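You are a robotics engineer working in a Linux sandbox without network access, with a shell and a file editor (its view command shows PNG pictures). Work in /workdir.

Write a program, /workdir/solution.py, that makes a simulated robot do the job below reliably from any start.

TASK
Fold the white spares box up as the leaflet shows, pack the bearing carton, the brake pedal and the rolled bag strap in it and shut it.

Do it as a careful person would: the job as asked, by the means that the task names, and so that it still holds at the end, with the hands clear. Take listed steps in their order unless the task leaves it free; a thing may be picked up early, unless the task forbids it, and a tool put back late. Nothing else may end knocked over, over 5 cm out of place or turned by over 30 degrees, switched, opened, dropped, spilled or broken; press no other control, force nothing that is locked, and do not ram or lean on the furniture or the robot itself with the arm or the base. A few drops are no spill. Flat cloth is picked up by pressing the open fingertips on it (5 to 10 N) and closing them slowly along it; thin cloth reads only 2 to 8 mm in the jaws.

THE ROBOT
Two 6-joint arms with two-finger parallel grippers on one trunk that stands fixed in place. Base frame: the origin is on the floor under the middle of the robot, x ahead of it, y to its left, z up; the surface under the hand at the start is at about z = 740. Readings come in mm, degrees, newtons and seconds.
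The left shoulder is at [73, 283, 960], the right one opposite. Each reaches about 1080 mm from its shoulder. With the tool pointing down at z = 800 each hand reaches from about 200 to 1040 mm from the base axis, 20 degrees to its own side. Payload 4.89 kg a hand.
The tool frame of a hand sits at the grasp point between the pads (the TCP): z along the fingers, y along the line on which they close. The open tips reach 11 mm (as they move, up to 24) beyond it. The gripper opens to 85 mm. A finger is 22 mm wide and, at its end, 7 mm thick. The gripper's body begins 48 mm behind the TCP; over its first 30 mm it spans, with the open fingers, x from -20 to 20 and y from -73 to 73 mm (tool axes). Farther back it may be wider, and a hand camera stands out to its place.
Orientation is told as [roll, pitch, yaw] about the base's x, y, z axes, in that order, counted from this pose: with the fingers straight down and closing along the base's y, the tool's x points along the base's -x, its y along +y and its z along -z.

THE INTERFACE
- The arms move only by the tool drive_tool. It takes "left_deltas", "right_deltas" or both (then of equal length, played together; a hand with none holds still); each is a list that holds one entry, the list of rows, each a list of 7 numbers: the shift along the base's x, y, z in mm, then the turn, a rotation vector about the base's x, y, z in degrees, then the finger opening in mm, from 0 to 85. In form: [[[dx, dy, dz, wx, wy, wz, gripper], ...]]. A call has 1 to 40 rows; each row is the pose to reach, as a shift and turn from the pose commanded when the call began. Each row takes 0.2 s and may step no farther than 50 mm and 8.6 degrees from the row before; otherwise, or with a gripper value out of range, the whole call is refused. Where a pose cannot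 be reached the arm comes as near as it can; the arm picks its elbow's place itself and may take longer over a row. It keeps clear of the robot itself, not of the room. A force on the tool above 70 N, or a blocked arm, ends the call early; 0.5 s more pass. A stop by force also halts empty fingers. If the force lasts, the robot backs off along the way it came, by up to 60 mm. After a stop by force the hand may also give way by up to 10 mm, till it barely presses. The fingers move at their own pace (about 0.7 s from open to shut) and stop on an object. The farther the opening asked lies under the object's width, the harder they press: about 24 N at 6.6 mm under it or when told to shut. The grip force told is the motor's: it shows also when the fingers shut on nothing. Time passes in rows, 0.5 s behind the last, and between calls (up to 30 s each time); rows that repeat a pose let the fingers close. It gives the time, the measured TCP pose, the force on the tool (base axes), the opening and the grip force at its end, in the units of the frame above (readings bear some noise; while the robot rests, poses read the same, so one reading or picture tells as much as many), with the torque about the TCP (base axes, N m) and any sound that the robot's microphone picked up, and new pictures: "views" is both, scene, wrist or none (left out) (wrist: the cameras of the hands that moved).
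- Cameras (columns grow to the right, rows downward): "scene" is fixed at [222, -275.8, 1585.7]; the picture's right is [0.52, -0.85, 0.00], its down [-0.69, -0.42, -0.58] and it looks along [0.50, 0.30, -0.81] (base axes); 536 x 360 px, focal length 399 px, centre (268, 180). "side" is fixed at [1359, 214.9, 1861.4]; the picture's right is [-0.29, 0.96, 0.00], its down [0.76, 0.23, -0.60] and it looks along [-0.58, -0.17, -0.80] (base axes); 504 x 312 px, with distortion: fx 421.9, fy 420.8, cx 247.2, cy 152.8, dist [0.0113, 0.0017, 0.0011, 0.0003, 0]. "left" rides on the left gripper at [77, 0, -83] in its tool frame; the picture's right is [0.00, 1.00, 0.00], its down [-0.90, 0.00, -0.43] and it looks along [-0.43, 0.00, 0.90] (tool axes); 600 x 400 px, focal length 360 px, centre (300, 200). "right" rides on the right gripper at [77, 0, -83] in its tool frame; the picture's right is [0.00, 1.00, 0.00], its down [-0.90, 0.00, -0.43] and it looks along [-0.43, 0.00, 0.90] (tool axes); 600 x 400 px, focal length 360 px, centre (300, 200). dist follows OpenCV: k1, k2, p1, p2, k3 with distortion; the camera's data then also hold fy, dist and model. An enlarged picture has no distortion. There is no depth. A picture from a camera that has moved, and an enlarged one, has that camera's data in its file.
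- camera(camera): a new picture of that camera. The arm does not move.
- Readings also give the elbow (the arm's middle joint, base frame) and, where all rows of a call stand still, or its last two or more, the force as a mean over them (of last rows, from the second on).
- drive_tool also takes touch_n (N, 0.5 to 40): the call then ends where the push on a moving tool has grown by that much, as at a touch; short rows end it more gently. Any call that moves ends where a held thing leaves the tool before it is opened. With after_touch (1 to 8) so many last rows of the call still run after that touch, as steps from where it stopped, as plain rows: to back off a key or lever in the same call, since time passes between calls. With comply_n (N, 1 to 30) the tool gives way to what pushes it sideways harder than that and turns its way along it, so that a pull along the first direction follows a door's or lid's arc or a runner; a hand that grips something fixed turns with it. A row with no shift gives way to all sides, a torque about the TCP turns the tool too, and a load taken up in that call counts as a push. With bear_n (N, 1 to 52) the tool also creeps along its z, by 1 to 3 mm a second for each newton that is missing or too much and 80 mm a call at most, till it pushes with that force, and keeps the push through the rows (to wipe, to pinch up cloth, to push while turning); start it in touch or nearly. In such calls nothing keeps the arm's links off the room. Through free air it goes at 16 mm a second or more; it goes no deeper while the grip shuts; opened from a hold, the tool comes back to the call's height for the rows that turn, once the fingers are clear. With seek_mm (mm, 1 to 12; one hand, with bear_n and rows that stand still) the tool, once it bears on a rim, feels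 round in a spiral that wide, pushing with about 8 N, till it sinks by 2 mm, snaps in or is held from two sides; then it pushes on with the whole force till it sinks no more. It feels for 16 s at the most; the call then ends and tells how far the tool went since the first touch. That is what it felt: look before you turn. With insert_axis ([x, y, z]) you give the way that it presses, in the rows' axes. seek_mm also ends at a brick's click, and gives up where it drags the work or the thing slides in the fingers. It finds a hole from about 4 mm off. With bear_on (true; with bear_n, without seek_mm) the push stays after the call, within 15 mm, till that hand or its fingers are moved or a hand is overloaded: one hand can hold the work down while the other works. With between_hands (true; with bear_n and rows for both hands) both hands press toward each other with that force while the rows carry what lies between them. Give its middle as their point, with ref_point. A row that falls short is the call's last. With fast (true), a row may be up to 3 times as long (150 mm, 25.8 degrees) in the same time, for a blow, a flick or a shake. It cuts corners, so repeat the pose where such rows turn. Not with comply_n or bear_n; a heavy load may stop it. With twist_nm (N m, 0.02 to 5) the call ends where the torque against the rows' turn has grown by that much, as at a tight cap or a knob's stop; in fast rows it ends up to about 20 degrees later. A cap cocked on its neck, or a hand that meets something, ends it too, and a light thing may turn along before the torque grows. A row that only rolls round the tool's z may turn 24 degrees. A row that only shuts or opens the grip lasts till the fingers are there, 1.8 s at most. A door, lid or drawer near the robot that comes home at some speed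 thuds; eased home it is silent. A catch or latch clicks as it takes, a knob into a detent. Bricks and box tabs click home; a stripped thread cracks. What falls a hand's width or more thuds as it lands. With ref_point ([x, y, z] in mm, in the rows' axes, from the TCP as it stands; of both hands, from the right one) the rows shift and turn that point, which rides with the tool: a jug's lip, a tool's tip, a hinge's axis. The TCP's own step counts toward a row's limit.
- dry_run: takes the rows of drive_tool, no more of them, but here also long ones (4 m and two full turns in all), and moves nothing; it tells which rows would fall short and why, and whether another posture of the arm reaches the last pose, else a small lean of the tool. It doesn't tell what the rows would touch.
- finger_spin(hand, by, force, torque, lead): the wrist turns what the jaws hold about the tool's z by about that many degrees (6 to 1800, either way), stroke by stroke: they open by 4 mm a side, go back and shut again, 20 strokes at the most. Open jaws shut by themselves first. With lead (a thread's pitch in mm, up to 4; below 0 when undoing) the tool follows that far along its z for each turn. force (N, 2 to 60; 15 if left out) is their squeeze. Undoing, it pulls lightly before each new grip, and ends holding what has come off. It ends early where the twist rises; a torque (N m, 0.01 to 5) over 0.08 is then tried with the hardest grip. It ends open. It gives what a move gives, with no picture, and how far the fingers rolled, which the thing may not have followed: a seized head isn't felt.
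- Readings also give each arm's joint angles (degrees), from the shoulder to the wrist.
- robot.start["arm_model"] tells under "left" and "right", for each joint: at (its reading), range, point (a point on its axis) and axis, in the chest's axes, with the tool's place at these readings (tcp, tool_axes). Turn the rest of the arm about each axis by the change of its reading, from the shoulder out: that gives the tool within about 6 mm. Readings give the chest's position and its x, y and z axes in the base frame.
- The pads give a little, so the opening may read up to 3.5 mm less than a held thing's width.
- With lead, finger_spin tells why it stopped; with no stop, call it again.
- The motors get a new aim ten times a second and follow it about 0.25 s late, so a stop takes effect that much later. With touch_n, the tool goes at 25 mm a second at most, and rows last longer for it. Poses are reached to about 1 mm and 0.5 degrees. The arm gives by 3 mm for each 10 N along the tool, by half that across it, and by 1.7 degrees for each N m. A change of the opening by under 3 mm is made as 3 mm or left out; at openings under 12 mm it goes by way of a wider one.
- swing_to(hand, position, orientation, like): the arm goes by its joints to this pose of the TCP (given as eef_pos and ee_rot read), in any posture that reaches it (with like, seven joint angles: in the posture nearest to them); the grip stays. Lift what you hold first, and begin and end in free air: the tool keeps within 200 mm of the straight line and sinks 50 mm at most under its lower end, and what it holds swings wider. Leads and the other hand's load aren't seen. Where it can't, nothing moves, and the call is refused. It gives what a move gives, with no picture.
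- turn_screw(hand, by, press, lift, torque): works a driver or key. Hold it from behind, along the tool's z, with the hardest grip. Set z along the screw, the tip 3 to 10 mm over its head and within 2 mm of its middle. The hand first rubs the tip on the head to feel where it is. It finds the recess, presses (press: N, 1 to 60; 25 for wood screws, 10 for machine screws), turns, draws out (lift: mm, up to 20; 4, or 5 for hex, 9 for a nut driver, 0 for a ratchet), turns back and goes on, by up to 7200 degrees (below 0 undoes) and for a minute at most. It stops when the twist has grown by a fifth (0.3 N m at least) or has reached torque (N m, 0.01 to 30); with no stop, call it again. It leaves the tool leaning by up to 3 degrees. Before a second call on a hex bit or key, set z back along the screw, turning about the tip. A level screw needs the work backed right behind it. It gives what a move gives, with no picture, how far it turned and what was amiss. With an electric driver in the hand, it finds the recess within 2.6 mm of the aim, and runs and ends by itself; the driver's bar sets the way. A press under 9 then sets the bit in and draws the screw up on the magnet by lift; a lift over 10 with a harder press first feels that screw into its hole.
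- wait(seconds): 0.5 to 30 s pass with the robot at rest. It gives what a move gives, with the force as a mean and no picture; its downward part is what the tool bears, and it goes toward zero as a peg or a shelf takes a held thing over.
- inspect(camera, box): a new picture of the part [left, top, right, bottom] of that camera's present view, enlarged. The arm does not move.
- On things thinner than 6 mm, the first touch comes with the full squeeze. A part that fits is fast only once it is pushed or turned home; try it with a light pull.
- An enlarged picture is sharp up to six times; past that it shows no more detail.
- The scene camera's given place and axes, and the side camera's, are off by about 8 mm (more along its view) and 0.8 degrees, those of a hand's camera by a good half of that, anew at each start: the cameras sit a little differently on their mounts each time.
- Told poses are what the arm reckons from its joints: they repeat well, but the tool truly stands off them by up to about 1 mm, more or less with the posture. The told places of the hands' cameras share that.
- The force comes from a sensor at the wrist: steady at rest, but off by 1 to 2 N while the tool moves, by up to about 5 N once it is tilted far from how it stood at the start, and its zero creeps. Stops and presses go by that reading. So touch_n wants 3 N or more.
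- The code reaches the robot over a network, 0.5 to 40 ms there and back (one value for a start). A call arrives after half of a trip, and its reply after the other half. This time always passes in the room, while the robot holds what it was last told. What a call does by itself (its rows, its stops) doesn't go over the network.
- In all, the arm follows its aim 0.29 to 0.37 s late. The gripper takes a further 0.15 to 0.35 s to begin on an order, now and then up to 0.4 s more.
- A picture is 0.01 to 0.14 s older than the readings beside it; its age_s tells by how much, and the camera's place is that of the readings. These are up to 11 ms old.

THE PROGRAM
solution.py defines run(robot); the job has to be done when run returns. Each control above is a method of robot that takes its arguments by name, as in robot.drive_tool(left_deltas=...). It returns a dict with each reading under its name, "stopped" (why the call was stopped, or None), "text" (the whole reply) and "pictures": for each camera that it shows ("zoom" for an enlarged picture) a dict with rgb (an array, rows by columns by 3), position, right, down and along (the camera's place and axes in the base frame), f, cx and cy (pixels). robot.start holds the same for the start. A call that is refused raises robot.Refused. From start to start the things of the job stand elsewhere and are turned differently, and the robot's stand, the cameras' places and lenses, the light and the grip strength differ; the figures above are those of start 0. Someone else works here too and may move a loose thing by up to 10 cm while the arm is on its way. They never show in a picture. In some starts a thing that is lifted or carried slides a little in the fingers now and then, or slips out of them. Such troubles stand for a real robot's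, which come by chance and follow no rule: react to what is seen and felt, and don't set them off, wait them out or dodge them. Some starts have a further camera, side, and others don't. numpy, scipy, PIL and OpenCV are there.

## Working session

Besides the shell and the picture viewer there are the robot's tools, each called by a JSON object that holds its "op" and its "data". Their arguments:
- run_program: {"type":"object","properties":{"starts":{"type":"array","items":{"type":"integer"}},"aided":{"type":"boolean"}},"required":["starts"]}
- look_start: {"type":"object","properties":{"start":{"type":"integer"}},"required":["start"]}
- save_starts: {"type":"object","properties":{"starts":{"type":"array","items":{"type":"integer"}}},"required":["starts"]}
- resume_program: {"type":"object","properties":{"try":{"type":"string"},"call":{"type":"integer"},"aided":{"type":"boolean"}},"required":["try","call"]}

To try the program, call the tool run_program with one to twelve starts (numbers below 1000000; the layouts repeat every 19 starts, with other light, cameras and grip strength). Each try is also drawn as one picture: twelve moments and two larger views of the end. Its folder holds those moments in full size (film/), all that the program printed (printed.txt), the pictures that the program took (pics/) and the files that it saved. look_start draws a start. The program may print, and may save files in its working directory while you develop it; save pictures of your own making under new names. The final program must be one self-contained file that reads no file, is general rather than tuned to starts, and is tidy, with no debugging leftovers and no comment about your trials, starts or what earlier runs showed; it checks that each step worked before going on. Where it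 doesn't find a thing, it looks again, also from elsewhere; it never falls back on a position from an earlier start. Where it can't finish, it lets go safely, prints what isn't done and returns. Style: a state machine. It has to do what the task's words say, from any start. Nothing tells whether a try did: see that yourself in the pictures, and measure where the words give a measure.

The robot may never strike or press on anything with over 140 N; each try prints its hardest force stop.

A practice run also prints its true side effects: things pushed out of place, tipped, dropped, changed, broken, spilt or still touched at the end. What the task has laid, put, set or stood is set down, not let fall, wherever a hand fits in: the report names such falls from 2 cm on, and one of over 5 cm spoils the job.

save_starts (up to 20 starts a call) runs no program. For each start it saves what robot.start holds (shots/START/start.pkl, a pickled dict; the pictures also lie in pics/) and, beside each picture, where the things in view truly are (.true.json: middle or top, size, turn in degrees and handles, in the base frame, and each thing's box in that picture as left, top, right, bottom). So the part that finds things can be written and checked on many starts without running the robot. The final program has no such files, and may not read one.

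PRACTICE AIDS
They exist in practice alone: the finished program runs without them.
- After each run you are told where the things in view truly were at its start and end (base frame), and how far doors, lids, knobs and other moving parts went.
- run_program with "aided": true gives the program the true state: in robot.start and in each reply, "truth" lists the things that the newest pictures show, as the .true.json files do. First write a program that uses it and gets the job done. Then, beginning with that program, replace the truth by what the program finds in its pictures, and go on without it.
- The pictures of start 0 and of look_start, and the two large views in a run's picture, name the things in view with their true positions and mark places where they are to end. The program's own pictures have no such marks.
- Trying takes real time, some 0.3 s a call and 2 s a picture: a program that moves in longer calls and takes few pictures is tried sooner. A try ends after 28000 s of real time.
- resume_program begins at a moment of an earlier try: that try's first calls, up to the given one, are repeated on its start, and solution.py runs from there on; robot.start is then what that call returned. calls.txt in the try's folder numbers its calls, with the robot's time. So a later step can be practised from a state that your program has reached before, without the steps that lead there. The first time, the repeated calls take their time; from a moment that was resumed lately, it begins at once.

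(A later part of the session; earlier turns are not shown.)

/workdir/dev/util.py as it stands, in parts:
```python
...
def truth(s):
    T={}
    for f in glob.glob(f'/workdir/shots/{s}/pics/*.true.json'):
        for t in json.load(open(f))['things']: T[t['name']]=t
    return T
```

View /workdir/tmp/leaflet.png

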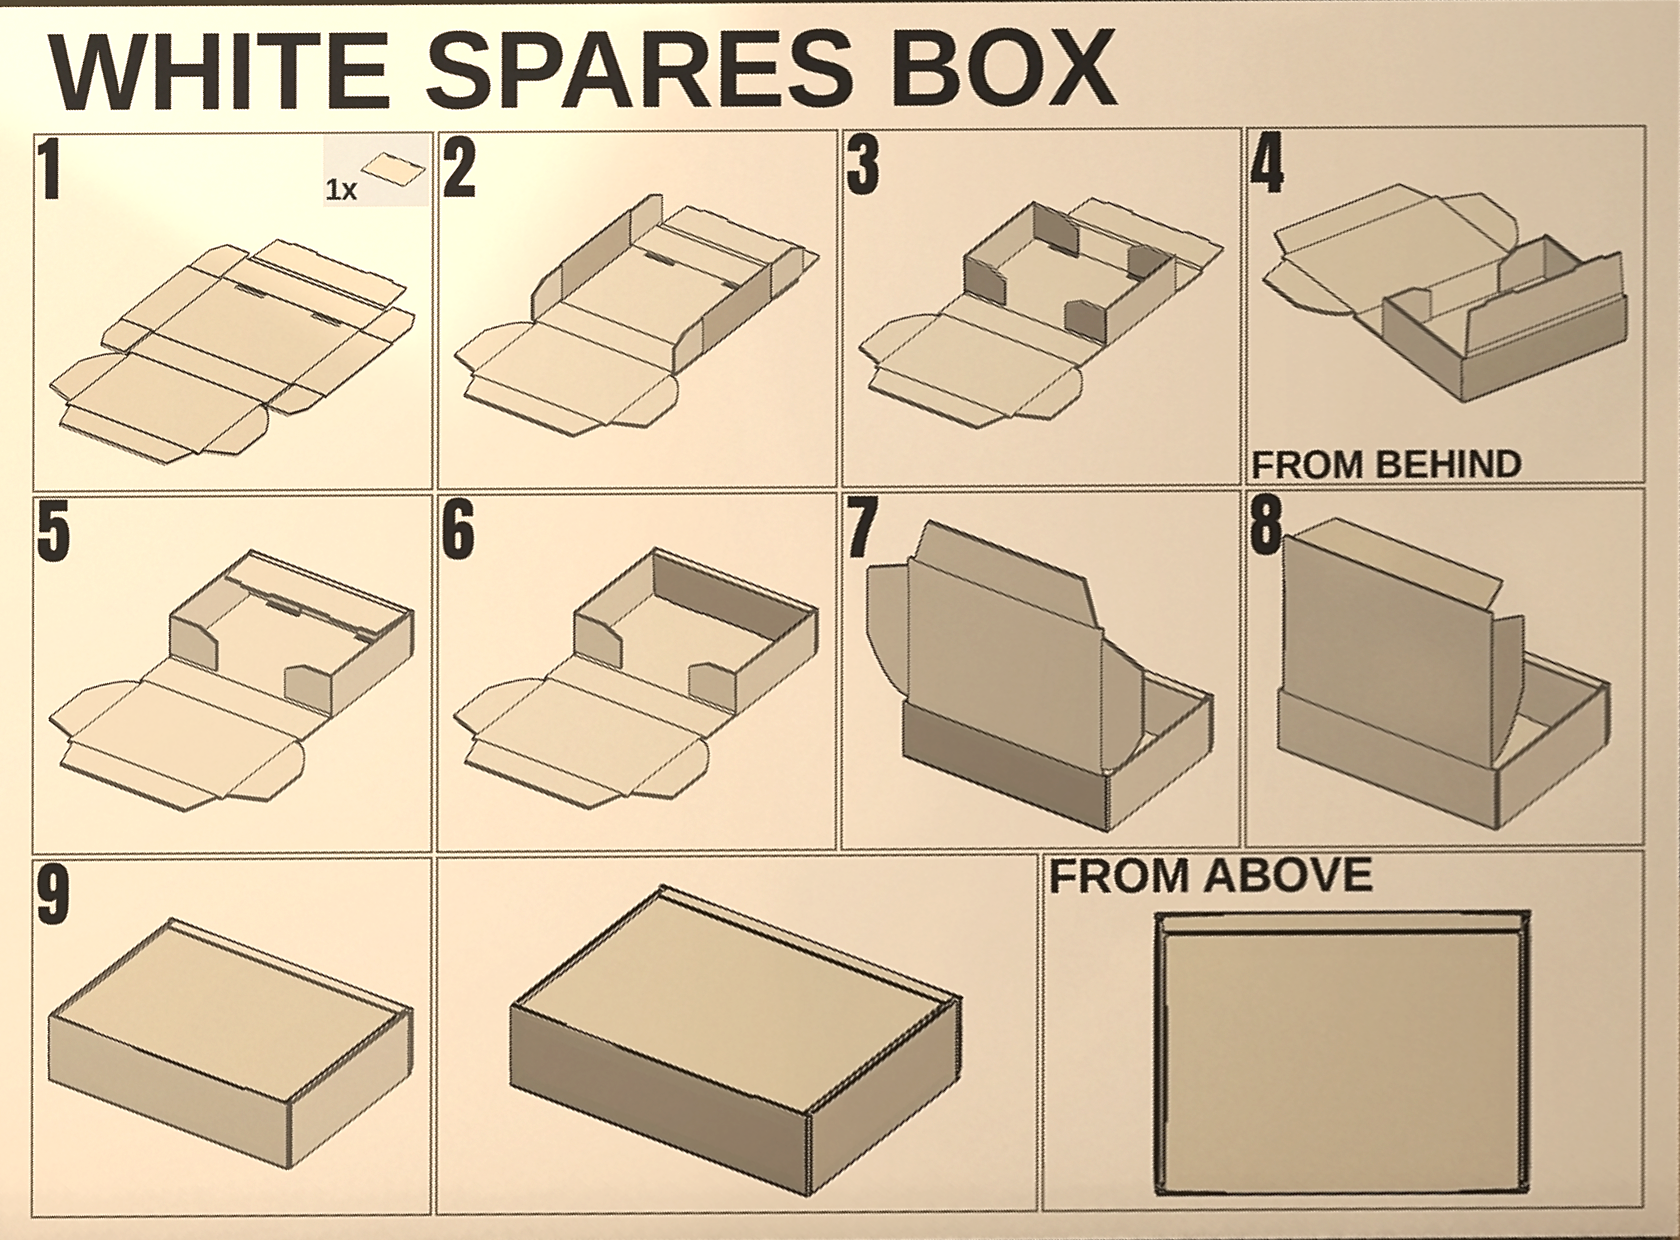

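View /workdir/tmp/blank.png

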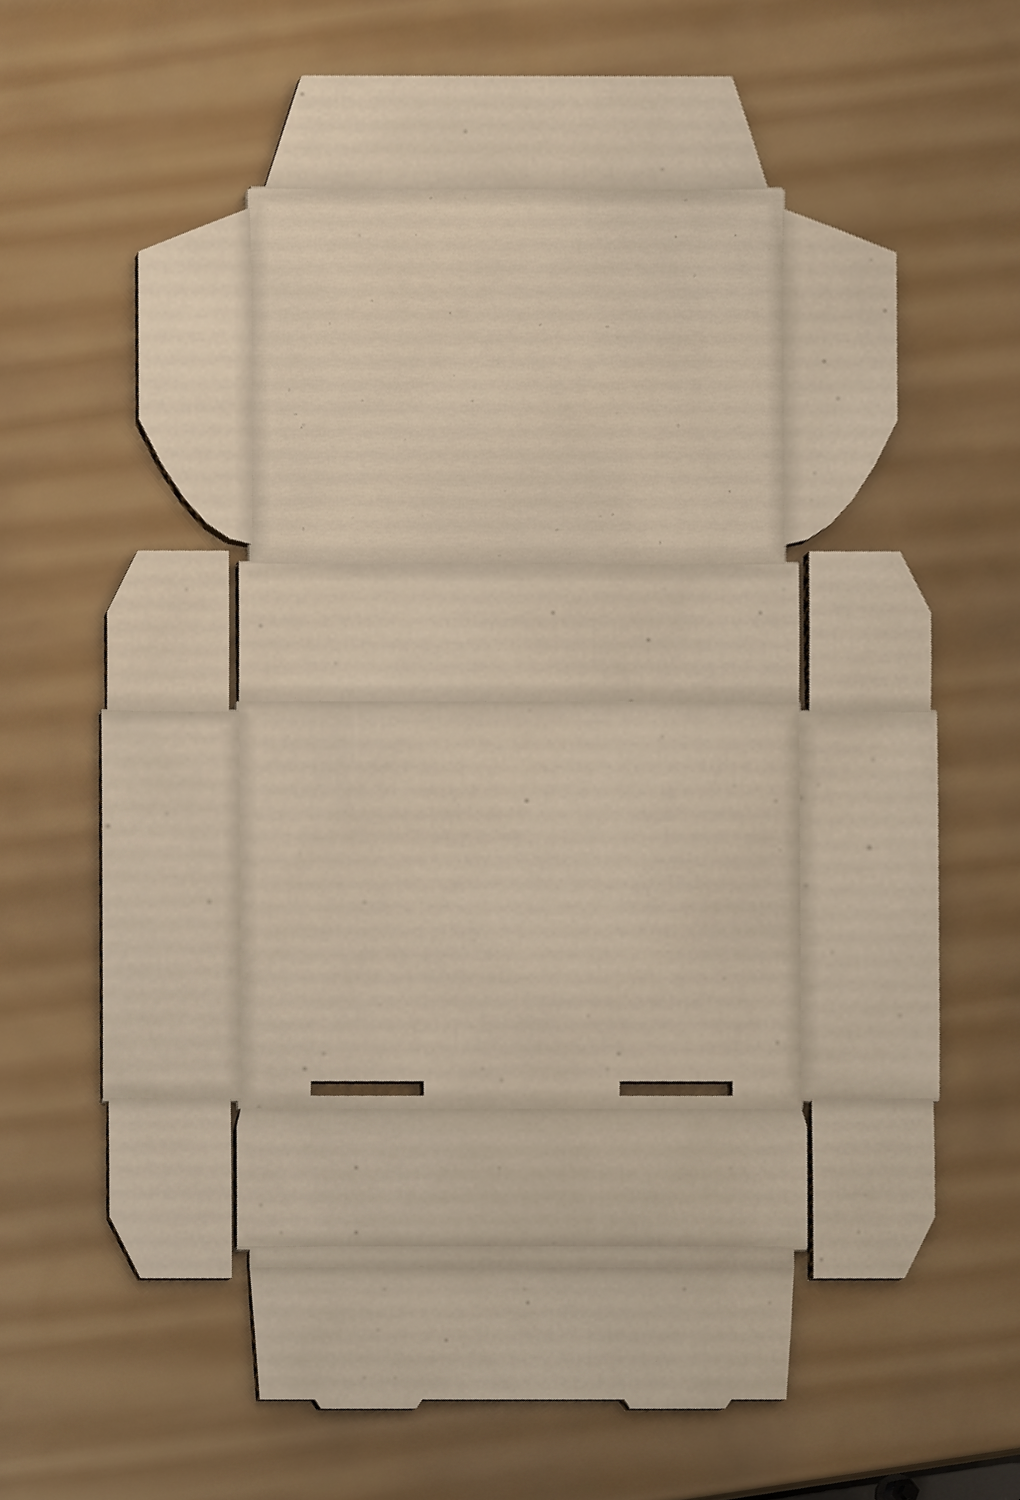

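```bash
cd /workdir && for r in 006 007 008 009 010 012; do echo == $r; cut -c1-170 runs/${r}_start1/printed.txt | grep -v '^r=' | tail -32; done; ls runs/012_start1; cat dev/e5.py
```

```text
== 006
     box [0. 0. 1.] -124.0 0 {}
   STOP stopped in row 7 (right hand): the force on the tool changed by as much as was asked; the commanded pose now lies on the row's line, as far along as the tool got
touch t=6 l: [-59.6  -0.2  35.2] F[-0.8 -0.1  1.5] o0.0 r: [149.9  -0.2  23.8] F[-0.1 -0.2  0.8] o0.0
   STOP stopped in row 8 (left hand): the force on the tool changed by as much as was asked; the commanded pose now lies on the row's line, as far along as the tool got
bear L t=10 l: [-59.4   0.2  25.3] F[-7.8 -8.1 27.9] o0.0 r: [150.1  -0.7  24.3] F[-0.2  0.1  0.2] o0.0
x144 t=12 l: [-59.2   0.3  25.3] F[-7.6 -7.8 27.8] o0.0 r: [144.1  -0.1  24.1] F[0.5 0.1 0.3] o0.0
x142 t=12 l: [-59.2   0.5  25.3] F[-7.5 -7.7 27.8] o0.0 r: [142.2  -0.9  24.1] F[ 2.1 -0.4  0. ] o0.0
x140 t=14 l: [-59.2   0.5  25.3] F[-7.6 -7.  27.4] o0.0 r: [141.8  -0.8  24.2] F[ 5.2 -1.1 -0.2] o0.0
x139 t=15 l: [-59.1   0.5  25.3] F[-7.8 -7.3 27.3] o0.0 r: [141.5  -0.6  24.2] F[6.9 0.1 0.2] o0.0
x138 t=16 l: [-59.2   0.6  25.3] F[-7.7 -6.4 27.5] o0.0 r: [141.2  -0.5  24.1] F[ 9.7 -1.5  0.9] o0.0
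x137 t=17 l: [-59.2   0.6  25.3] F[-7.6 -6.7 27.2] o0.0 r: [140.9  -0.4  24.1] F[11.7 -0.2  0.9] o0.0
x136 t=18 l: [-59.2   0.6  25.3] F[-8.3 -4.3 28.3] o0.0 r: [140.1  -0.3  24.2] F[15.5 -0.9  1.9] o0.0
th5 t=19 l: [-59.2   0.7  25.3] F[-8.  -4.2 28.4] o0.0 r: [140.5  -0.1  26.7] F[12.7 -0.4 -0.1] o0.0
     box [-0.6  0.8  1. ] -124.0 0 {'right side': 2.9}
th10 t=20 l: [-59.2   0.7  25.3] F[-8.3 -4.5 28.5] o0.0 r: [140.   -0.3  29.4] F[13.2  1.  -0.4] o0.0
     box [-0.6  0.8  1. ] -124.0 0 {'right side': 6.8}
th15 t=21 l: [-59.3   0.8  25.3] F[-8.2 -4.2 28.5] o0.0 r: [139.3  -0.2  32.3] F[14.3 -0.8 -0.8] o0.0
     box [-0.6  0.8  1. ] -124.0 0 {'right side': 10.7}
th20 t=23 l: [-59.3   0.8  25.3] F[-8.2 -4.2 28.5] o0.0 r: [138.4  -0.1  36.1] F[13.6 -0.7 -0.3] o0.0
     box [-0.6  0.8  1. ] -124.0 0 {'right side': 15.7}
th30 t=24 l: [-59.3   0.8  25.3] F[-8.4 -3.8 28.4] o0.0 r: [135.3  -0.   43.9] F[12.9 -0.9  1.6] o0.0
     box [-0.6  0.8  1. ] -124.0 0 {'right side': 26.4}
th45 t=26 l: [-59.3   0.9  25.3] F[-8.7 -3.8 28. ] o0.0 r: [128.6  -0.1  53.8] F[11.7 -1.4  5.1] o0.0
     box [-0.6  0.8  1. ] -124.0 0 {'right side': 42.1}
th60 t=28 l: [-59.3   0.9  25.3] F[-8.6 -3.3 27.8] o0.0 r: [120.   -0.3  61.5] F[ 9.4 -1.   7.1] o0.0
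     box [-0.6  0.8  1. ] -124.0 0 {'right side': 57.4}
th75 t=30 l: [-59.3   0.9  25.3] F[-8.4 -3.1 28.2] o0.0 r: [109.3  -0.2  66.5] F[ 6.6 -1.6  8.8] o0.0
     box [-0.6  0.8  1. ] -124.0 0 {'right side': 72.3}
th90 t=32 l: [-59.2   0.9  25.3] F[-8.4 -3.1 28. ] o0.0 r: [98.3 -0.3 68.8] F[ 3.7 -0.9  9.1] o0.0
     box [-0.6  0.8  1. ] -124.0 0 {'right side': 87.1}
    released box [-0.6  0.8  1. ] -124.0 0 {'right side': 42.7}
== 007
     box [0. 0. 1.] -124.0 0 {'right side': 42.7}
th90 t=39 l: [-58.4   0.3  25.3] F[-7.2 -3.2 28.3] o0.0 r: [100.3  -0.3  61.6] F[ 3.1 -0.5  0.1] o0.0
     box [0.8 0.6 1. ] -124.0 0 {'right side': 96.2}
    released box [0.8 0.6 1. ] -124.0 0 {'right side': 62.3}
th90 t=44 l: [-58.2   0.3  25.3] F[-6.9 -3.  28.4] o0.0 r: [100.3   0.1  61.1] F[ 3.2  1.  -0.2] o0.0
     box [0.8 0.6 1. ] -124.0 0 {'right side': 96.4}
waited t=64 l: [-58.    0.5  25.3] F[-6.6 -2.6 28.7] o0.0 r: [100.4   0.2  61.2] F[ 3.3  1.  -0.4] o0.0
    released box [0.8 0.6 1. ] -124.0 0 {'right side': 63.2}
th110 t=69 l: [-57.9   0.6  25.3] F[-6.2 -2.5 28.3] o0.0 r: [87.4  0.2 59.8] F[2.9 1.  0.5] o0.0
     box [0.8 0.6 1. ] -124.0 0 {'right side': 112.9}
    released box [0.8 0.6 1. ] -124.0 0 {'right side': 63.0}
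th130 t=75 l: [-57.8   0.6  25.3] F[-5.8 -2.2 28.6] o0.0 r: [76.2 -0.2 54.4] F[ 3.4 -0.9  0.8] o0.0
     box [0.8 0.6 1. ] -124.0 0 {'right side': 129.1}
    released box [0.8 0.6 1. ] -124.0 0 {'right side': 68.0}
th130 t=81 l: [-57.6   0.7  25.3] F[-5.5 -2.2 28.6] o0.0 r: [76.7 -0.4 54.3] F[ 3.1 -0.1  0.8] o0.0
     box [0.8 0.6 1. ] -124.0 0 {'right side': 128.9}
waited t=102 l: [-57.4   0.7  25.3] F[-5.4 -1.7 28.3] o0.0 r: [76.8 -0.3 54.3] F[3.1 0.4 0.8] o0.0
    released box [0.8 0.6 1. ] -124.0 0 {'right side': 76.5}
th150 t=109 l: [-57.3   0.7  25.3] F[-5.3 -1.4 28.2] o0.0 r: [69.1 -0.  47. ] F[ 7.6 -1.5  7.6] o0.0
     box [0.8 0.6 1. ] -124.0 0 {'right side': 142.5, 'right front ear': -16.6, 'right back ear': -16.6}
    released box [0.8 0.6 1. ] -124.0 0 {'right side': 80.3, 'right front ear': -4.2, 'right back ear': -4.2}
th170 t=116 l: [-57.2   0.7  25.2] F[-6.4 -2.  29.9] o0.0 r: [64.9  0.2 40.5] F[11.2 -3.  15.7] o0.0
     box [0.8 0.6 1. ] -124.0 0 {'right side': 154.2, 'right front ear': -52.6, 'right back ear': -52.5}
    released box [1.7 1.1 1. ] -124.0 0 {'right side': 86.0, 'right front ear': -32.5, 'right back ear': -32.6}
th170 t=124 l: [-57.2   0.9  25.2] F[-6.  -2.4 29.8] o0.0 r: [63.9 -0.3 38. ] F[ 8.7 -1.8 11.1] o0.0
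     box [1.7 1.1 1. ] -124.0 0 {'right side': 159.4, 'right front ear': -73.5, 'right back ear': -73.5}
waited t=144 l: [-57.1   1.   25.2] F[-6.2 -1.3 29.7] o0.0 r: [63.6 -0.  37.9] F[ 7.4 -1.4 10.8] o0.0
    released box [1.7 1.1 1. ] -124.0 0 {'right side': 95.6, 'right front ear': -43.0, 'right back ear': -43.1}
    later box [1.7 1.1 1. ] -124.0 0 {'right side': 95.5, 'right front ear': -43.0, 'right back ear': -43.0}
== 008
[600.2  20.2 929.9] [ 0.1  0.2 -0.2]
[600.2  20.2 929.9] [ 0.1  0.2 -0.2]
[600.2  20.2 929.9] [ 0.1  0.2 -0.2]
[599.9  20.  929.9] [0.1 0.3 0.2]
== 009
     box [0. 0. 1.] -124.0 0 {}
hold t=4 l: [-48.1  -2.7  26.6] F[-0.2 -0.1  9.8] o0.0 r: [282.7  46.8 272.3] F[-0.1 -0.3 -0.3] o85.3
   STOP stopped in row 3 (right hand): the force on the tool changed by as much as was asked; the commanded pose now lies on the row's line, as far along as the tool got
edge 49.6460502272958 45.3
 t=10 l: [-48.3  -2.8  27. ] F[0.1 0.1 2.5] o0.0 r: [152.   -0.1  23.8] F[-0.1 -0.3 -0.2] o0.0
preload t=10 l: [-48.2  -2.9  27.1] F[0.1 0.7 2.2] o0.0 r: [147.1  -0.1  23.8] F[2.1 0.5 2.7] o0.0
lifted t=16 l: [-48.2  -2.9  27.1] F[-0.3  0.8  2.1] o0.0 r: [120.    0.2  65.3] F[ 0.7  0.  -0.5] o0.0
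    after1 box [0. 0. 1.] -124.0 0 {}
over t=24 l: [-48.3  -2.9  27.1] F[-0.1  0.2  2.3] o0.0 r: [89.   0.3 46.7] F[0.1 0.4 0.2] o0.0
     box [0. 0. 1.] -124.0 0 {}
    rest box [0. 0. 1.] -124.0 0 {}
ear t=63 l: [-48.2  -2.9  27.1] F[ 0.2 -0.1  2.6] o0.0 r: [ 62.2 -34.8  34. ] F[0.2 0.  0.1] o0.0
     box [0. 0. 1.] -124.0 0 {}
    rest box [0. 0. 1.] -124.0 0 {}
ear t=73 l: [-48.3  -2.9  27.1] F[ 0.1 -0.4  2.6] o0.0 r: [62.4 35.2 33.4] F[0.3 0.1 0.2] o0.0
     box [0. 0. 1.] -124.0 0 {}
    rest box [0. 0. 1.] -124.0 0 {}
hold t=83 l: [-145.6 -251.9  245.4] F[-0.1 -0.3 -1. ] o0.0 r: [47.8 11.5 28.5] F[ 2.7 -1.5 12.2] o0.0
edge 37.94264743404361 45.3
 t=92 l: [-140.3    0.3   29. ] F[-0.4  0.4  0.1] o0.0 r: [47.8 11.6 28.5] F[ 2.6 -1.2 12.3] o0.0
preload t=93 l: [-135.1    0.    28.9] F[-0.9 -0.4 -0.6] o0.0 r: [47.8 11.6 28.5] F[ 2.7 -1.3 12.3] o0.0
lifted t=98 l: [-116.1    0.2   60. ] F[-0.1 -0.7 -0.4] o0.0 r: [47.7 11.7 28.5] F[ 2.1 -1.2 12.1] o0.0
    after1 box [0. 0. 1.] -124.0 0 {}
over t=106 l: [-88.9  -0.4  51.9] F[-1.1  0.2 -0.1] o0.0 r: [47.7 11.7 28.5] F[ 1.8 -1.2 12.2] o0.0
     box [-0.6  0.8  1. ] -124.0 0 {}
    rest box [-0.6  0.8  1. ] -124.0 0 {}
ear t=146 l: [-62.   35.   39.2] F[-0.7  0.4 -1.2] o0.0 r: [47.5 11.8 28.5] F[ 1.6 -0.7 11.8] o0.0
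     box [-0.6  0.8  1. ] -124.0 0 {}
    rest box [-0.6  0.8  1. ] -124.0 0 {}
ear t=155 l: [-63.  -34.9  38.9] F[ 0.   0.  -0.9] o0.0 r: [47.5 11.9 28.5] F[ 1.2 -0.7 11.5] o0.0
     box [-0.6  0.8  1. ] -124.0 0 {}
    rest box [-0.6  0.8  1. ] -124.0 0 {}
== 010
     box [0. 0. 1.] -124.0 0 
hold t=5 l:[-48.2 -2.6 26.2]F[ 1.3 -3.1 22.5]o0
down t=9 l:[-48.2 -2.6 26.2]F[ 1.4 -3. 22.2]o0 r:[153.9 -0.5 24.6]F[ 0.1 -0.3 -0.2]o0
lifted t=14 l:[-49.6 -2.3 26.2]F[-2.2 -1.5 21.3]o0 r:[117.1 -0.4 62.1]F[ 0.6 0.2 -0.3]o0
over t=22 l:[-49.6 -2.2 26.2]F[-2.1 -2.6 22.7]o0 r:[87.9 -0.2 47.4]F[ 0.8 -0.1 0.5]o0
     box [-1.9  1.1  1. ] -124.0 0 
ear t=62 l:[-49.4 -2. 26.2]F[-2.1 -3. 22.1]o0 r:[ 61.7 -35.2 34.7]F[-0.3 -0.4 0.2]o0
     box [-1.9  1.1  1. ] -124.0 0 
ear t=72 l:[-49.3 -1.9 26.1]F[-1.9 -2.5 22.1]o0 r:[61.6 34.9 33.9]F[0.4 0.4 0.3]o0
     box [-1.9  1.1  1. ] -124.0 0 
hold t=84 r:[47. 11.5 28.3]F[ 5.6 -3.1 22.9]o0
down t=90 l:[-153.6 -0.3 24.2]F[-0.8 -0.4 -0.5]o0 r:[46.9 11.5 28.3]F[ 4.8 -2.8 23.1]o0
lifted t=96 l:[-117.5 0. 63.5]F[0. 0.1 0.4]o0 r:[46.9 11.6 28.3]F[ 4.9 -3. 23.2]o0
over t=104 l:[-88. -0. 47.2]F[-1. -0.3 0.2]o0 r:[46.9 11.7 28.3]F[ 2.2 -1.1 22.6]o0
     box [-0.6  0.8  1. ] -124.0 0 ls=5
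ear t=143 l:[-62.9 34.6 33.5]F[0.2 0.1 0.1]o0 r:[47. 12. 28.6]F[ 1.1 -1.9 22.4]o0
     box [-0.6  0.8  1. ] -124.0 0 ls=5
ear t=153 l:[-62.5 -34.8 33.5]F[-0.3 -0.4 -0.4]o0 r:[46.9 12.1 28.6]F[ 3. -1.1 22.5]o0
     box [-0.6  0.8  1. ] -124.0 0 ls=5
== 012
     box [0. 0. 1.] -124.0 0 lbe=77 lfe=77 ls=74 rbe=79 rfe=78 rs=71
   resync right [ -1.8  -0.7 -18.6]
hold t=168 l:[ 1.2 -220.9 130.6]F[-0.1 0.7 -0.2]o0 r:[ 5.9 -61.3 28.3]F[11.8 -7.1 42.8]o0
down t=172 l:[ -0.3 -173.9 23.8]F[-1. -0.4 0.9]o0 r:[ 5.6 -61.1 28.2]F[10.4 -6. 42.3]o0
lifted t=178 l:[ -0.3 -127. 68.8]F[-1.2 -4.4 5.4]o0 r:[ 5. -60. 28.2]F[ 8.7 -2.9 41.7]o0
hold t=185 l:[ -0. -127.3 79.2]F[-1.3 0.2 0.1]o0 r:[ 4.6 53.9 28.4]F[ 9.7 -7. 37.6]o0
     box [0. 0. 1.] -124.0 0 iw=6 lbe=77 lfe=76 ls=74 rbe=79 rfe=68 rs=71 wt=30
under t=189 l:[ -0. -139.5 26.6]F[ 0.5 -5.6 3.1]o0 r:[ 3.8 28.4 28.4]F[ 7.6 -5. 38.7]o0
     box [0. 0. 1.] -124.0 0 fw=2 iw=11 lbe=77 lfe=76 ls=74 rbe=79 rfe=68 rs=71 wt=54
60 t=191 l:[ -0.3 -111.9 45.3]F[ 0.4 -24.2 12.2]o0 r:[ 3.1 34.2 28.1]F[ 1.1 8.4 34.5]o0
     box [-0.9  6.7  1. ] -124.0 0 fw=27 iw=4 lbe=77 lfe=80 ls=74 rbe=79 rfe=82 rs=71 wt=106
90 t=192 l:[ -0.4 -87.7 64.9]F[ 0.9 -16.2 37.8]o0 r:[ 3.1 34.5 28.1]F[ 0.1 10. 33.3]o0
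     box [-0.9  6.7  1. ] -124.0 0 fw=68 iw=2 lbe=77 lfe=108 ls=74 rbe=79 rfe=112 rs=72 wt=90
    rest box [-0.9  6.7  1. ] -124.0 0 fw=30 iw=4 lbe=77 lfe=77 ls=74 rbe=79 rfe=78 rs=72 wt=55
calls.txt
film
film.png
pics
printed.txt
raised.png
solution.py
def run(robot):
    s = Rig(robot); s.frame()
    c = robot.start['pictures']['scene']
    p = V(600,20,930); d = p-c['position']; d/=np.linalg.norm(d)
    z = np.cross(d, np.cross(Y, d)); z/=np.linalg.norm(z)
    s.go(left=[(V(600,450,1050), R0, 85)])
    out=[]
    for name,R,g in (('xc',np.c_[d,np.cross(z,d),z],0),('xo',np.c_[d,np.cross(z,d),z],85),('xh',np.c_[d,np.cross(z,d),z],40),('yc',np.c_[np.cross(d,z),d,z],0)):
        s.go(right=[(p,R,g)],hold=5); print(s.meas('right')[0], rv(s.meas('right')[1]@R.T))
        for w,off in ((150,-25),(330,-90)):
            s.zoom(name+str(w), p+z*off, 'scene', w)
            out.append((name,w,s.meas('right'),robot.inspect(camera='scene',box=[0,0,10,10])['pictures']['zoom']['f']))
    pickle.dump(out,open('o.pkl','wb'))
```

View /workdir/tmp/top.png

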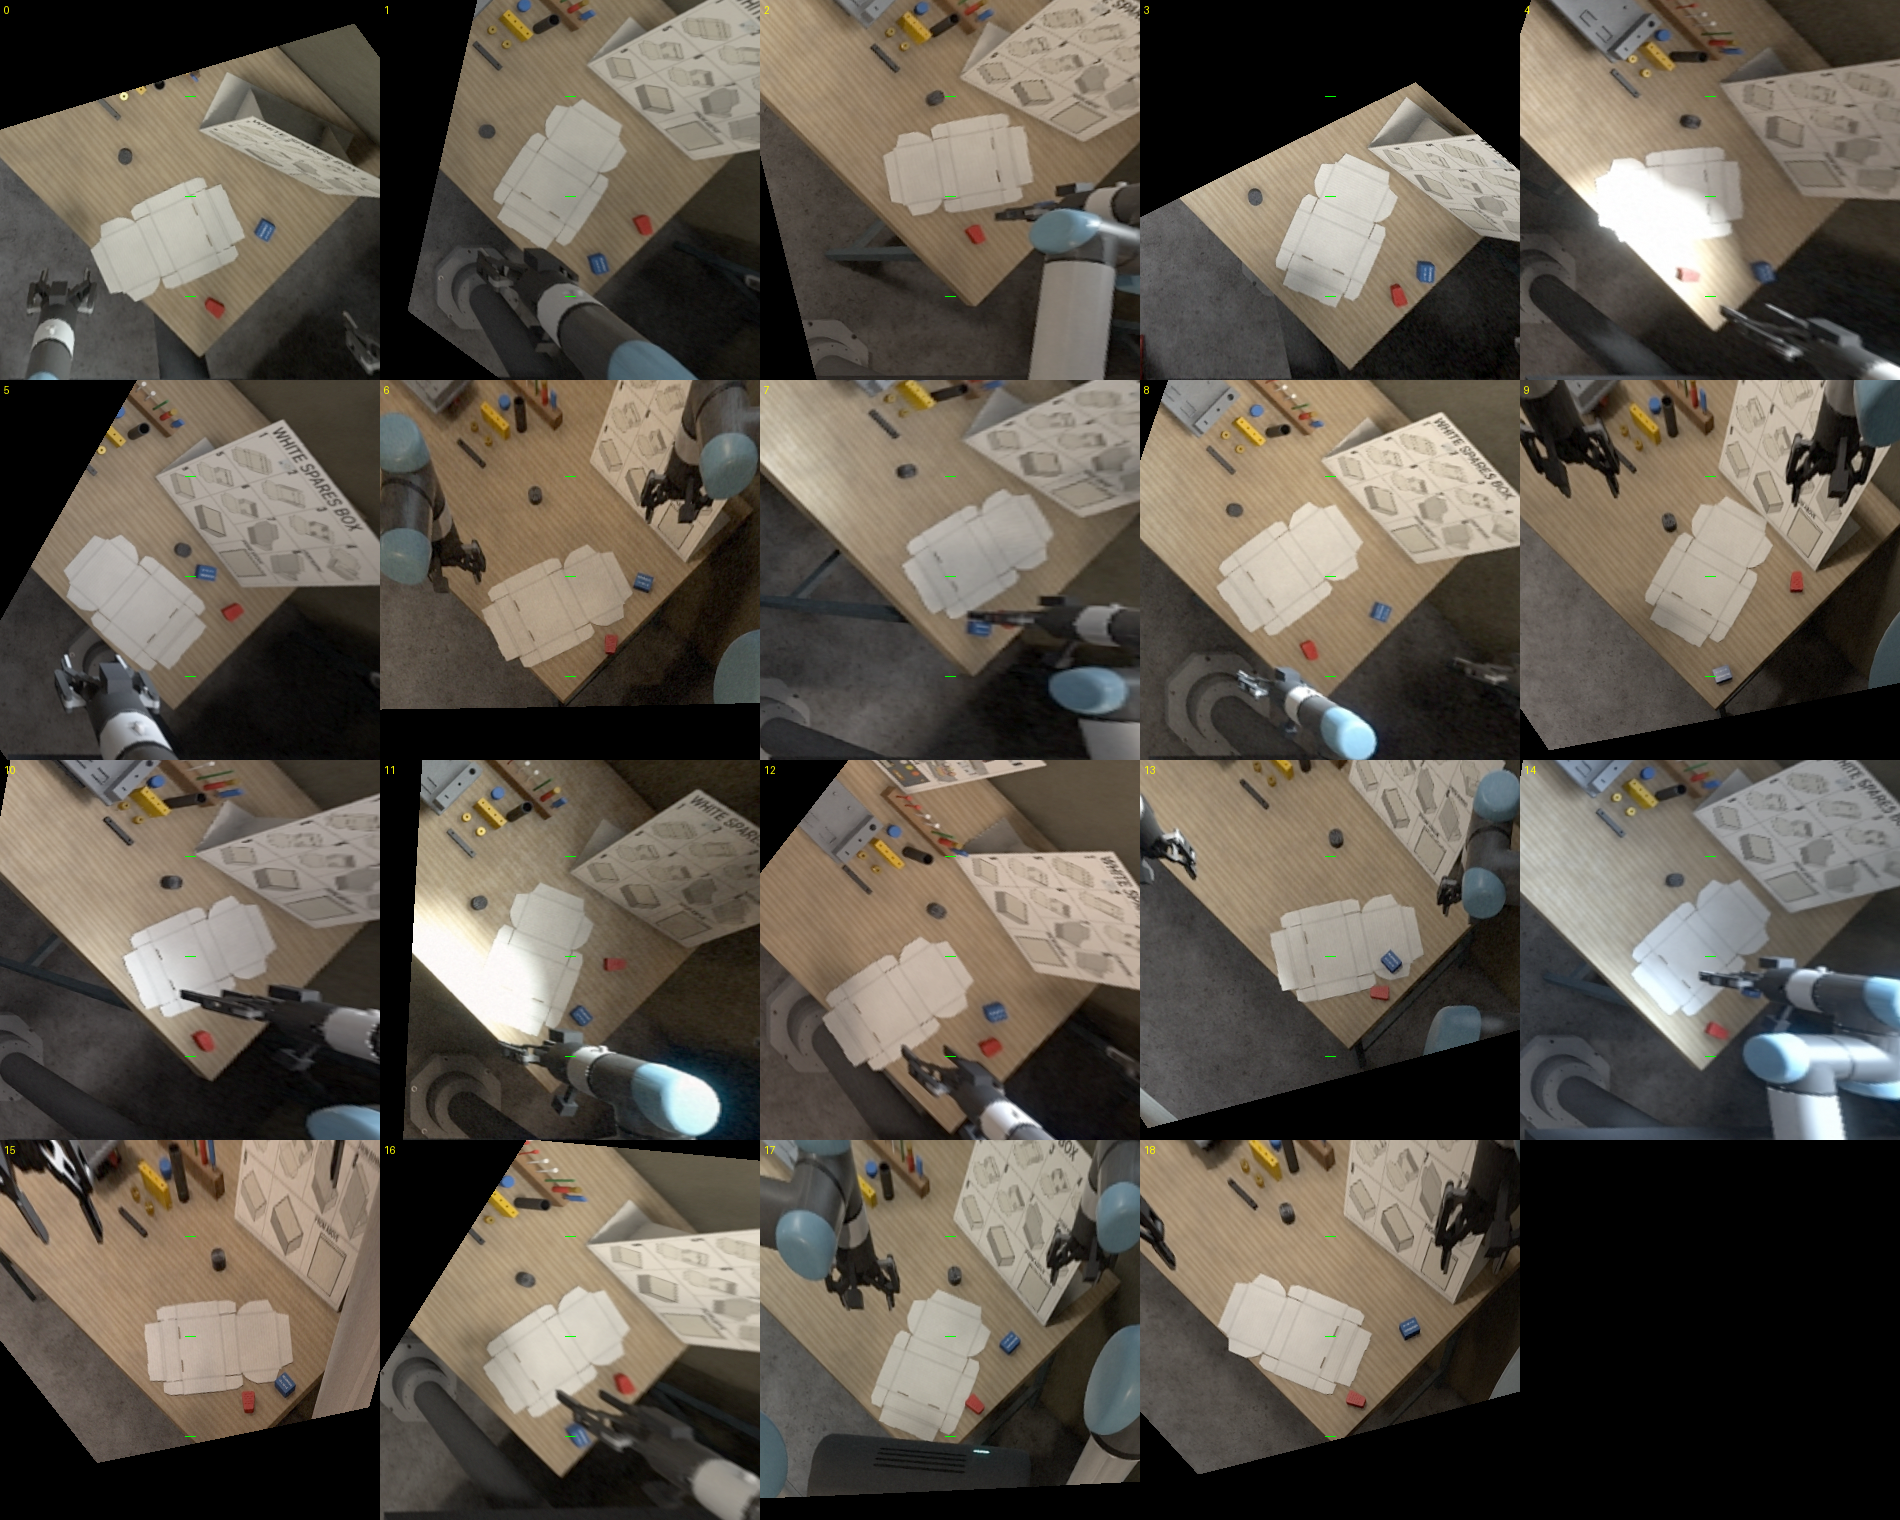

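```bash
cd /workdir
python3 - <<'E'
import sys; sys.path.insert(0,'dev')
from util import *
np.set_printoptions(precision=0,suppress=True,linewidth=200)
T=truth(1)
for k,t in T.items():
    if 'now' not in t or 'lid' in k: print({a:b for a,b in t.items() if a not in('box',)})
for s in range(19):
    st=pickle.load(open(f'shots/{s}/start.pkl','rb')); T=truth(s); b=T['white spares box']
    print(s,np.array(st['left_eef_pos']),np.array(st['right_eef_pos']),np.array(st['left_joint angles']),np.array(st['right_joint angles']),b['centre'],b['yaw'],list(st['pictures']))
print(st['arm_model']['left'])
E
```

```text
{'name': 'white spares box', 'centre': [728.0, 69.0, 741.0], 'size': [183.0, 133.0, 3.0], 'yaw': -124.0, 'tilt': 0, 'foot_top_z': [740.0, 743.0]}
{'name': 'bearing carton', 'centre': [509.0, -62.0, 749.0], 'size': [50.0, 40.0, 18.0], 'yaw': -163.0, 'tilt': 0, 'foot_top_z': [740.0, 758.0]}
{'name': 'white spares box inside', 'top': [730.0, 68.0, 743.0], 'size': [156.0, 96.0], 'yaw': -124.0}
{'name': 'brake pedal', 'centre': [621.0, -195.0, 748.0], 'size': [54.0, 39.0, 16.0], 'yaw': 21.0, 'tilt': 0, 'foot_top_z': [740.0, 756.0]}
{'name': 'rolled bag strap', 'centre': [897.0, 262.0, 749.0], 'size': [42.0, 42.0, 19.0], 'yaw': 11.0, 'tilt': 0, 'foot_top_z': [740.0, 759.0]}
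{'name': 'white spares box right lid wing', 'centre': [817.0, -115.0, 741.0], 'handles': [[819.0, -131.0, 741.0]], 'moves': 'turns', 'axis': [-0.83, 0.55, 0.0], 'pivot': [824.0, -99.0, 741.0], 'now': 0.0, 'shut_open': [90.0, 0.0]}
{'name': 'white spares box lid', 'centre': [873.0, -27.0, 741.0], 'moves': 'turns', 'axis': [-0.55, -0.83, 0.0], 'pivot': [821.0, 7.0, 741.0], 'now': -0.0, 'shut_open': [90.0, 0.0]}
0 [675. 342. 994.] [ 648. -300. 1080.] [ -5.  18.   0.  90. 109.  90.  -5.] [-1. 13.  0. 84. 98. 90. -1.] [601.0, 30.0, 742.0] 24.0 ['scene', 'right', 'left', 'side']
1 [ 668.  347. 1023.] [ 609. -192. 1012.] [ -6.  16.   0.  89. 105.  90.  -6.] [ 10.  14.   0.  93. 107.  90.  10.] [728.0, 69.0, 741.0] -124.0 ['scene', 'right', 'left', 'side']
2 [ 613.  113. 1067.] [ 568. -407. 1007.] [17. 18.  0. 80. 98. 90. 17.] [-14.   3.   0. 107. 110.  90. -14.] [805.0, -86.0, 742.0] 10.0 ['scene', 'right', 'left', 'side']
3 [ 542.  146. 1062.] [ 624. -241. 1065.] [ 16.   7.   0.  94. 102.  90.  16.] [  4.  12.   0.  88. 100.  90.   4.] [567.0, 6.0, 741.0] -114.0 ['scene', 'right', 'left', 'side']
4 [ 614.  351. 1077.] [ 542. -145. 1020.] [-7.  7.  0. 92. 99. 90. -7.] [ 16.   9.   0.  99. 108.  90.  16.] [716.0, 69.0, 742.0] 5.0 ['scene', 'right', 'left', 'side']
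5 [ 646.  395. 1071.] [ 609. -173. 1062.] [-11.  12.   0.  88.  99.  90. -11.] [ 11.  14.   0.  86. 100.  90.  12.] [597.0, 135.0, 742.0] -41.0 ['scene', 'right', 'left', 'side']
6 [ 500.  253. 1047.] [ 630. -218. 1052.] [  4.  -4.   0. 108. 104.  90.   4.] [  7.  14.   0.  87. 101.  90.   7.] [603.0, 81.0, 742.0] -154.0 ['scene', 'right', 'left', 'side']
7 [ 623.  308. 1054.] [ 700. -248. 1018.] [ -2.  10.   0.  92. 102.  90.  -2.] [  3.  23.   0.  80. 104.  90.   3.] [749.0, -16.0, 741.0] -148.0 ['scene', 'right', 'left', 'side']
8 [ 513.  380. 1024.] [ 545. -133. 1039.] [-12.  -5.   0. 113. 107.  90. -12.] [ 17.   9.   0.  95. 105.  90.  17.] [696.0, 166.0, 742.0] -144.0 ['scene', 'right', 'left', 'side']
9 [ 648.  198. 1038.] [ 648. -248. 1021.] [  8.  18.   0.  84. 102.  90.   8.] [  4.  16.   0.  89. 106.  90.   4.] [667.0, 21.0, 741.0] -120.0 ['scene', 'right', 'left', 'side']
10 [687. 326. 988.] [ 526. -194. 1043.] [ -4.  20.   0.  88. 109.  90.  -4.] [ 11.   3.   0. 102. 105.  90.  11.] [694.0, 29.0, 742.0] -157.0 ['scene', 'right', 'left', 'side']
11 [ 526.  365. 1080.] [ 532. -175. 1074.] [-10.  -5.   0. 104.  99.  90. -10.] [ 13.   4.   0.  96. 100.  90.  13.] [655.0, 122.0, 741.0] -111.0 ['scene', 'right', 'left', 'side']
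12 [ 682.  351. 1049.] [ 640. -164. 1001.] [ -6.  17.   0.  84. 101.  90.  -6.] [ 12.  20.   0.  87. 107.  90.  12.] [554.0, 215.0, 742.0] -146.0 ['scene', 'right', 'left', 'side']
13 [ 680.  292. 1070.] [ 660. -358.  974.] [-0. 18.  0. 80. 98. 90. -0.] [ -7.  17.   0.  95. 112.  90.  -7.] [696.0, 3.0, 741.0] -168.0 ['scene', 'right', 'left', 'side']
14 [ 677.  275. 1061.] [ 530. -184. 1042.] [ 1. 18.  0. 81. 99. 90.  1.] [ 12.   4.   0. 101. 105.  90.  12.] [678.0, 57.0, 741.0] -137.0 ['scene', 'right', 'left', 'side']
15 [ 548.  118. 1014.] [ 640. -367. 1015.] [ 18.  12.   0.  96. 108.  90.  18.] [ -8.  12.   0.  95. 108.  90.  -8.] [671.0, -18.0, 741.0] -174.0 ['scene', 'right', 'left', 'side']
16 [713. 255. 978.] [ 566. -246. 1077.] [  3.  26.   0.  82. 108.  90.   3.] [ 4.  4.  0. 95. 99. 90.  4.] [622.0, 74.0, 741.0] -146.0 ['scene', 'right', 'left', 'side']
17 [ 537.  160. 1052.] [ 631. -297. 1013.] [ 14.   6.   0.  97. 103.  90.  14.] [ -1.  13.   0.  95. 108.  90.  -1.] [570.0, 64.0, 741.0] -112.0 ['scene', 'right', 'left', 'side']
18 [ 586.  254. 1041.] [ 592. -325. 1025.] [  3.   8.   0.  97. 105.  90.   4.] [ -4.   7.   0. 100. 107.  90.  -4.] [688.0, 56.0, 742.0] -23.0 ['scene', 'right', 'left', 'side']
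{'at': [3.42, 7.46, 0.0, 97.18, 104.68, 90.02, 3.47], 'range': [[-170.0, 170.0], [-95.0, 112.0], [0.0, 0.0], [2.0, 164.0], [-66.0, 273.0], [-170.0, 170.0], [-175.0, 175.0]], 'point': [[60.0, 420.0, 0.0], [51.8, 282.2, 0.0], [51.8, 282.2, 0.0], [114.7, 409.7, 421.4], [493.3, 387.1, 322.3], [485.7, 260.4, 322.3], [585.6, 254.4, 222.4]], 'axis': [[0.0, 0.0, -1.0], [0.0596, 0.9982, 0.0], [0.0, 0.0, 0.0], [0.0596, 0.9982, 0.0], [-0.0596, -0.9982, 0.0], [0.9982, -0.0596, 0.0007], [-0.0007, -0.0003, 1.0]], 'slides': [False, False, False, False, False, False, False], 'tcp': [585.7, 254.5, 80.4], 'tool_axes': [[-1.0, -0.001, -0.0007], [-0.001, 1.0, 0.0003], [0.0007, 0.0003, -1.0]]}
```

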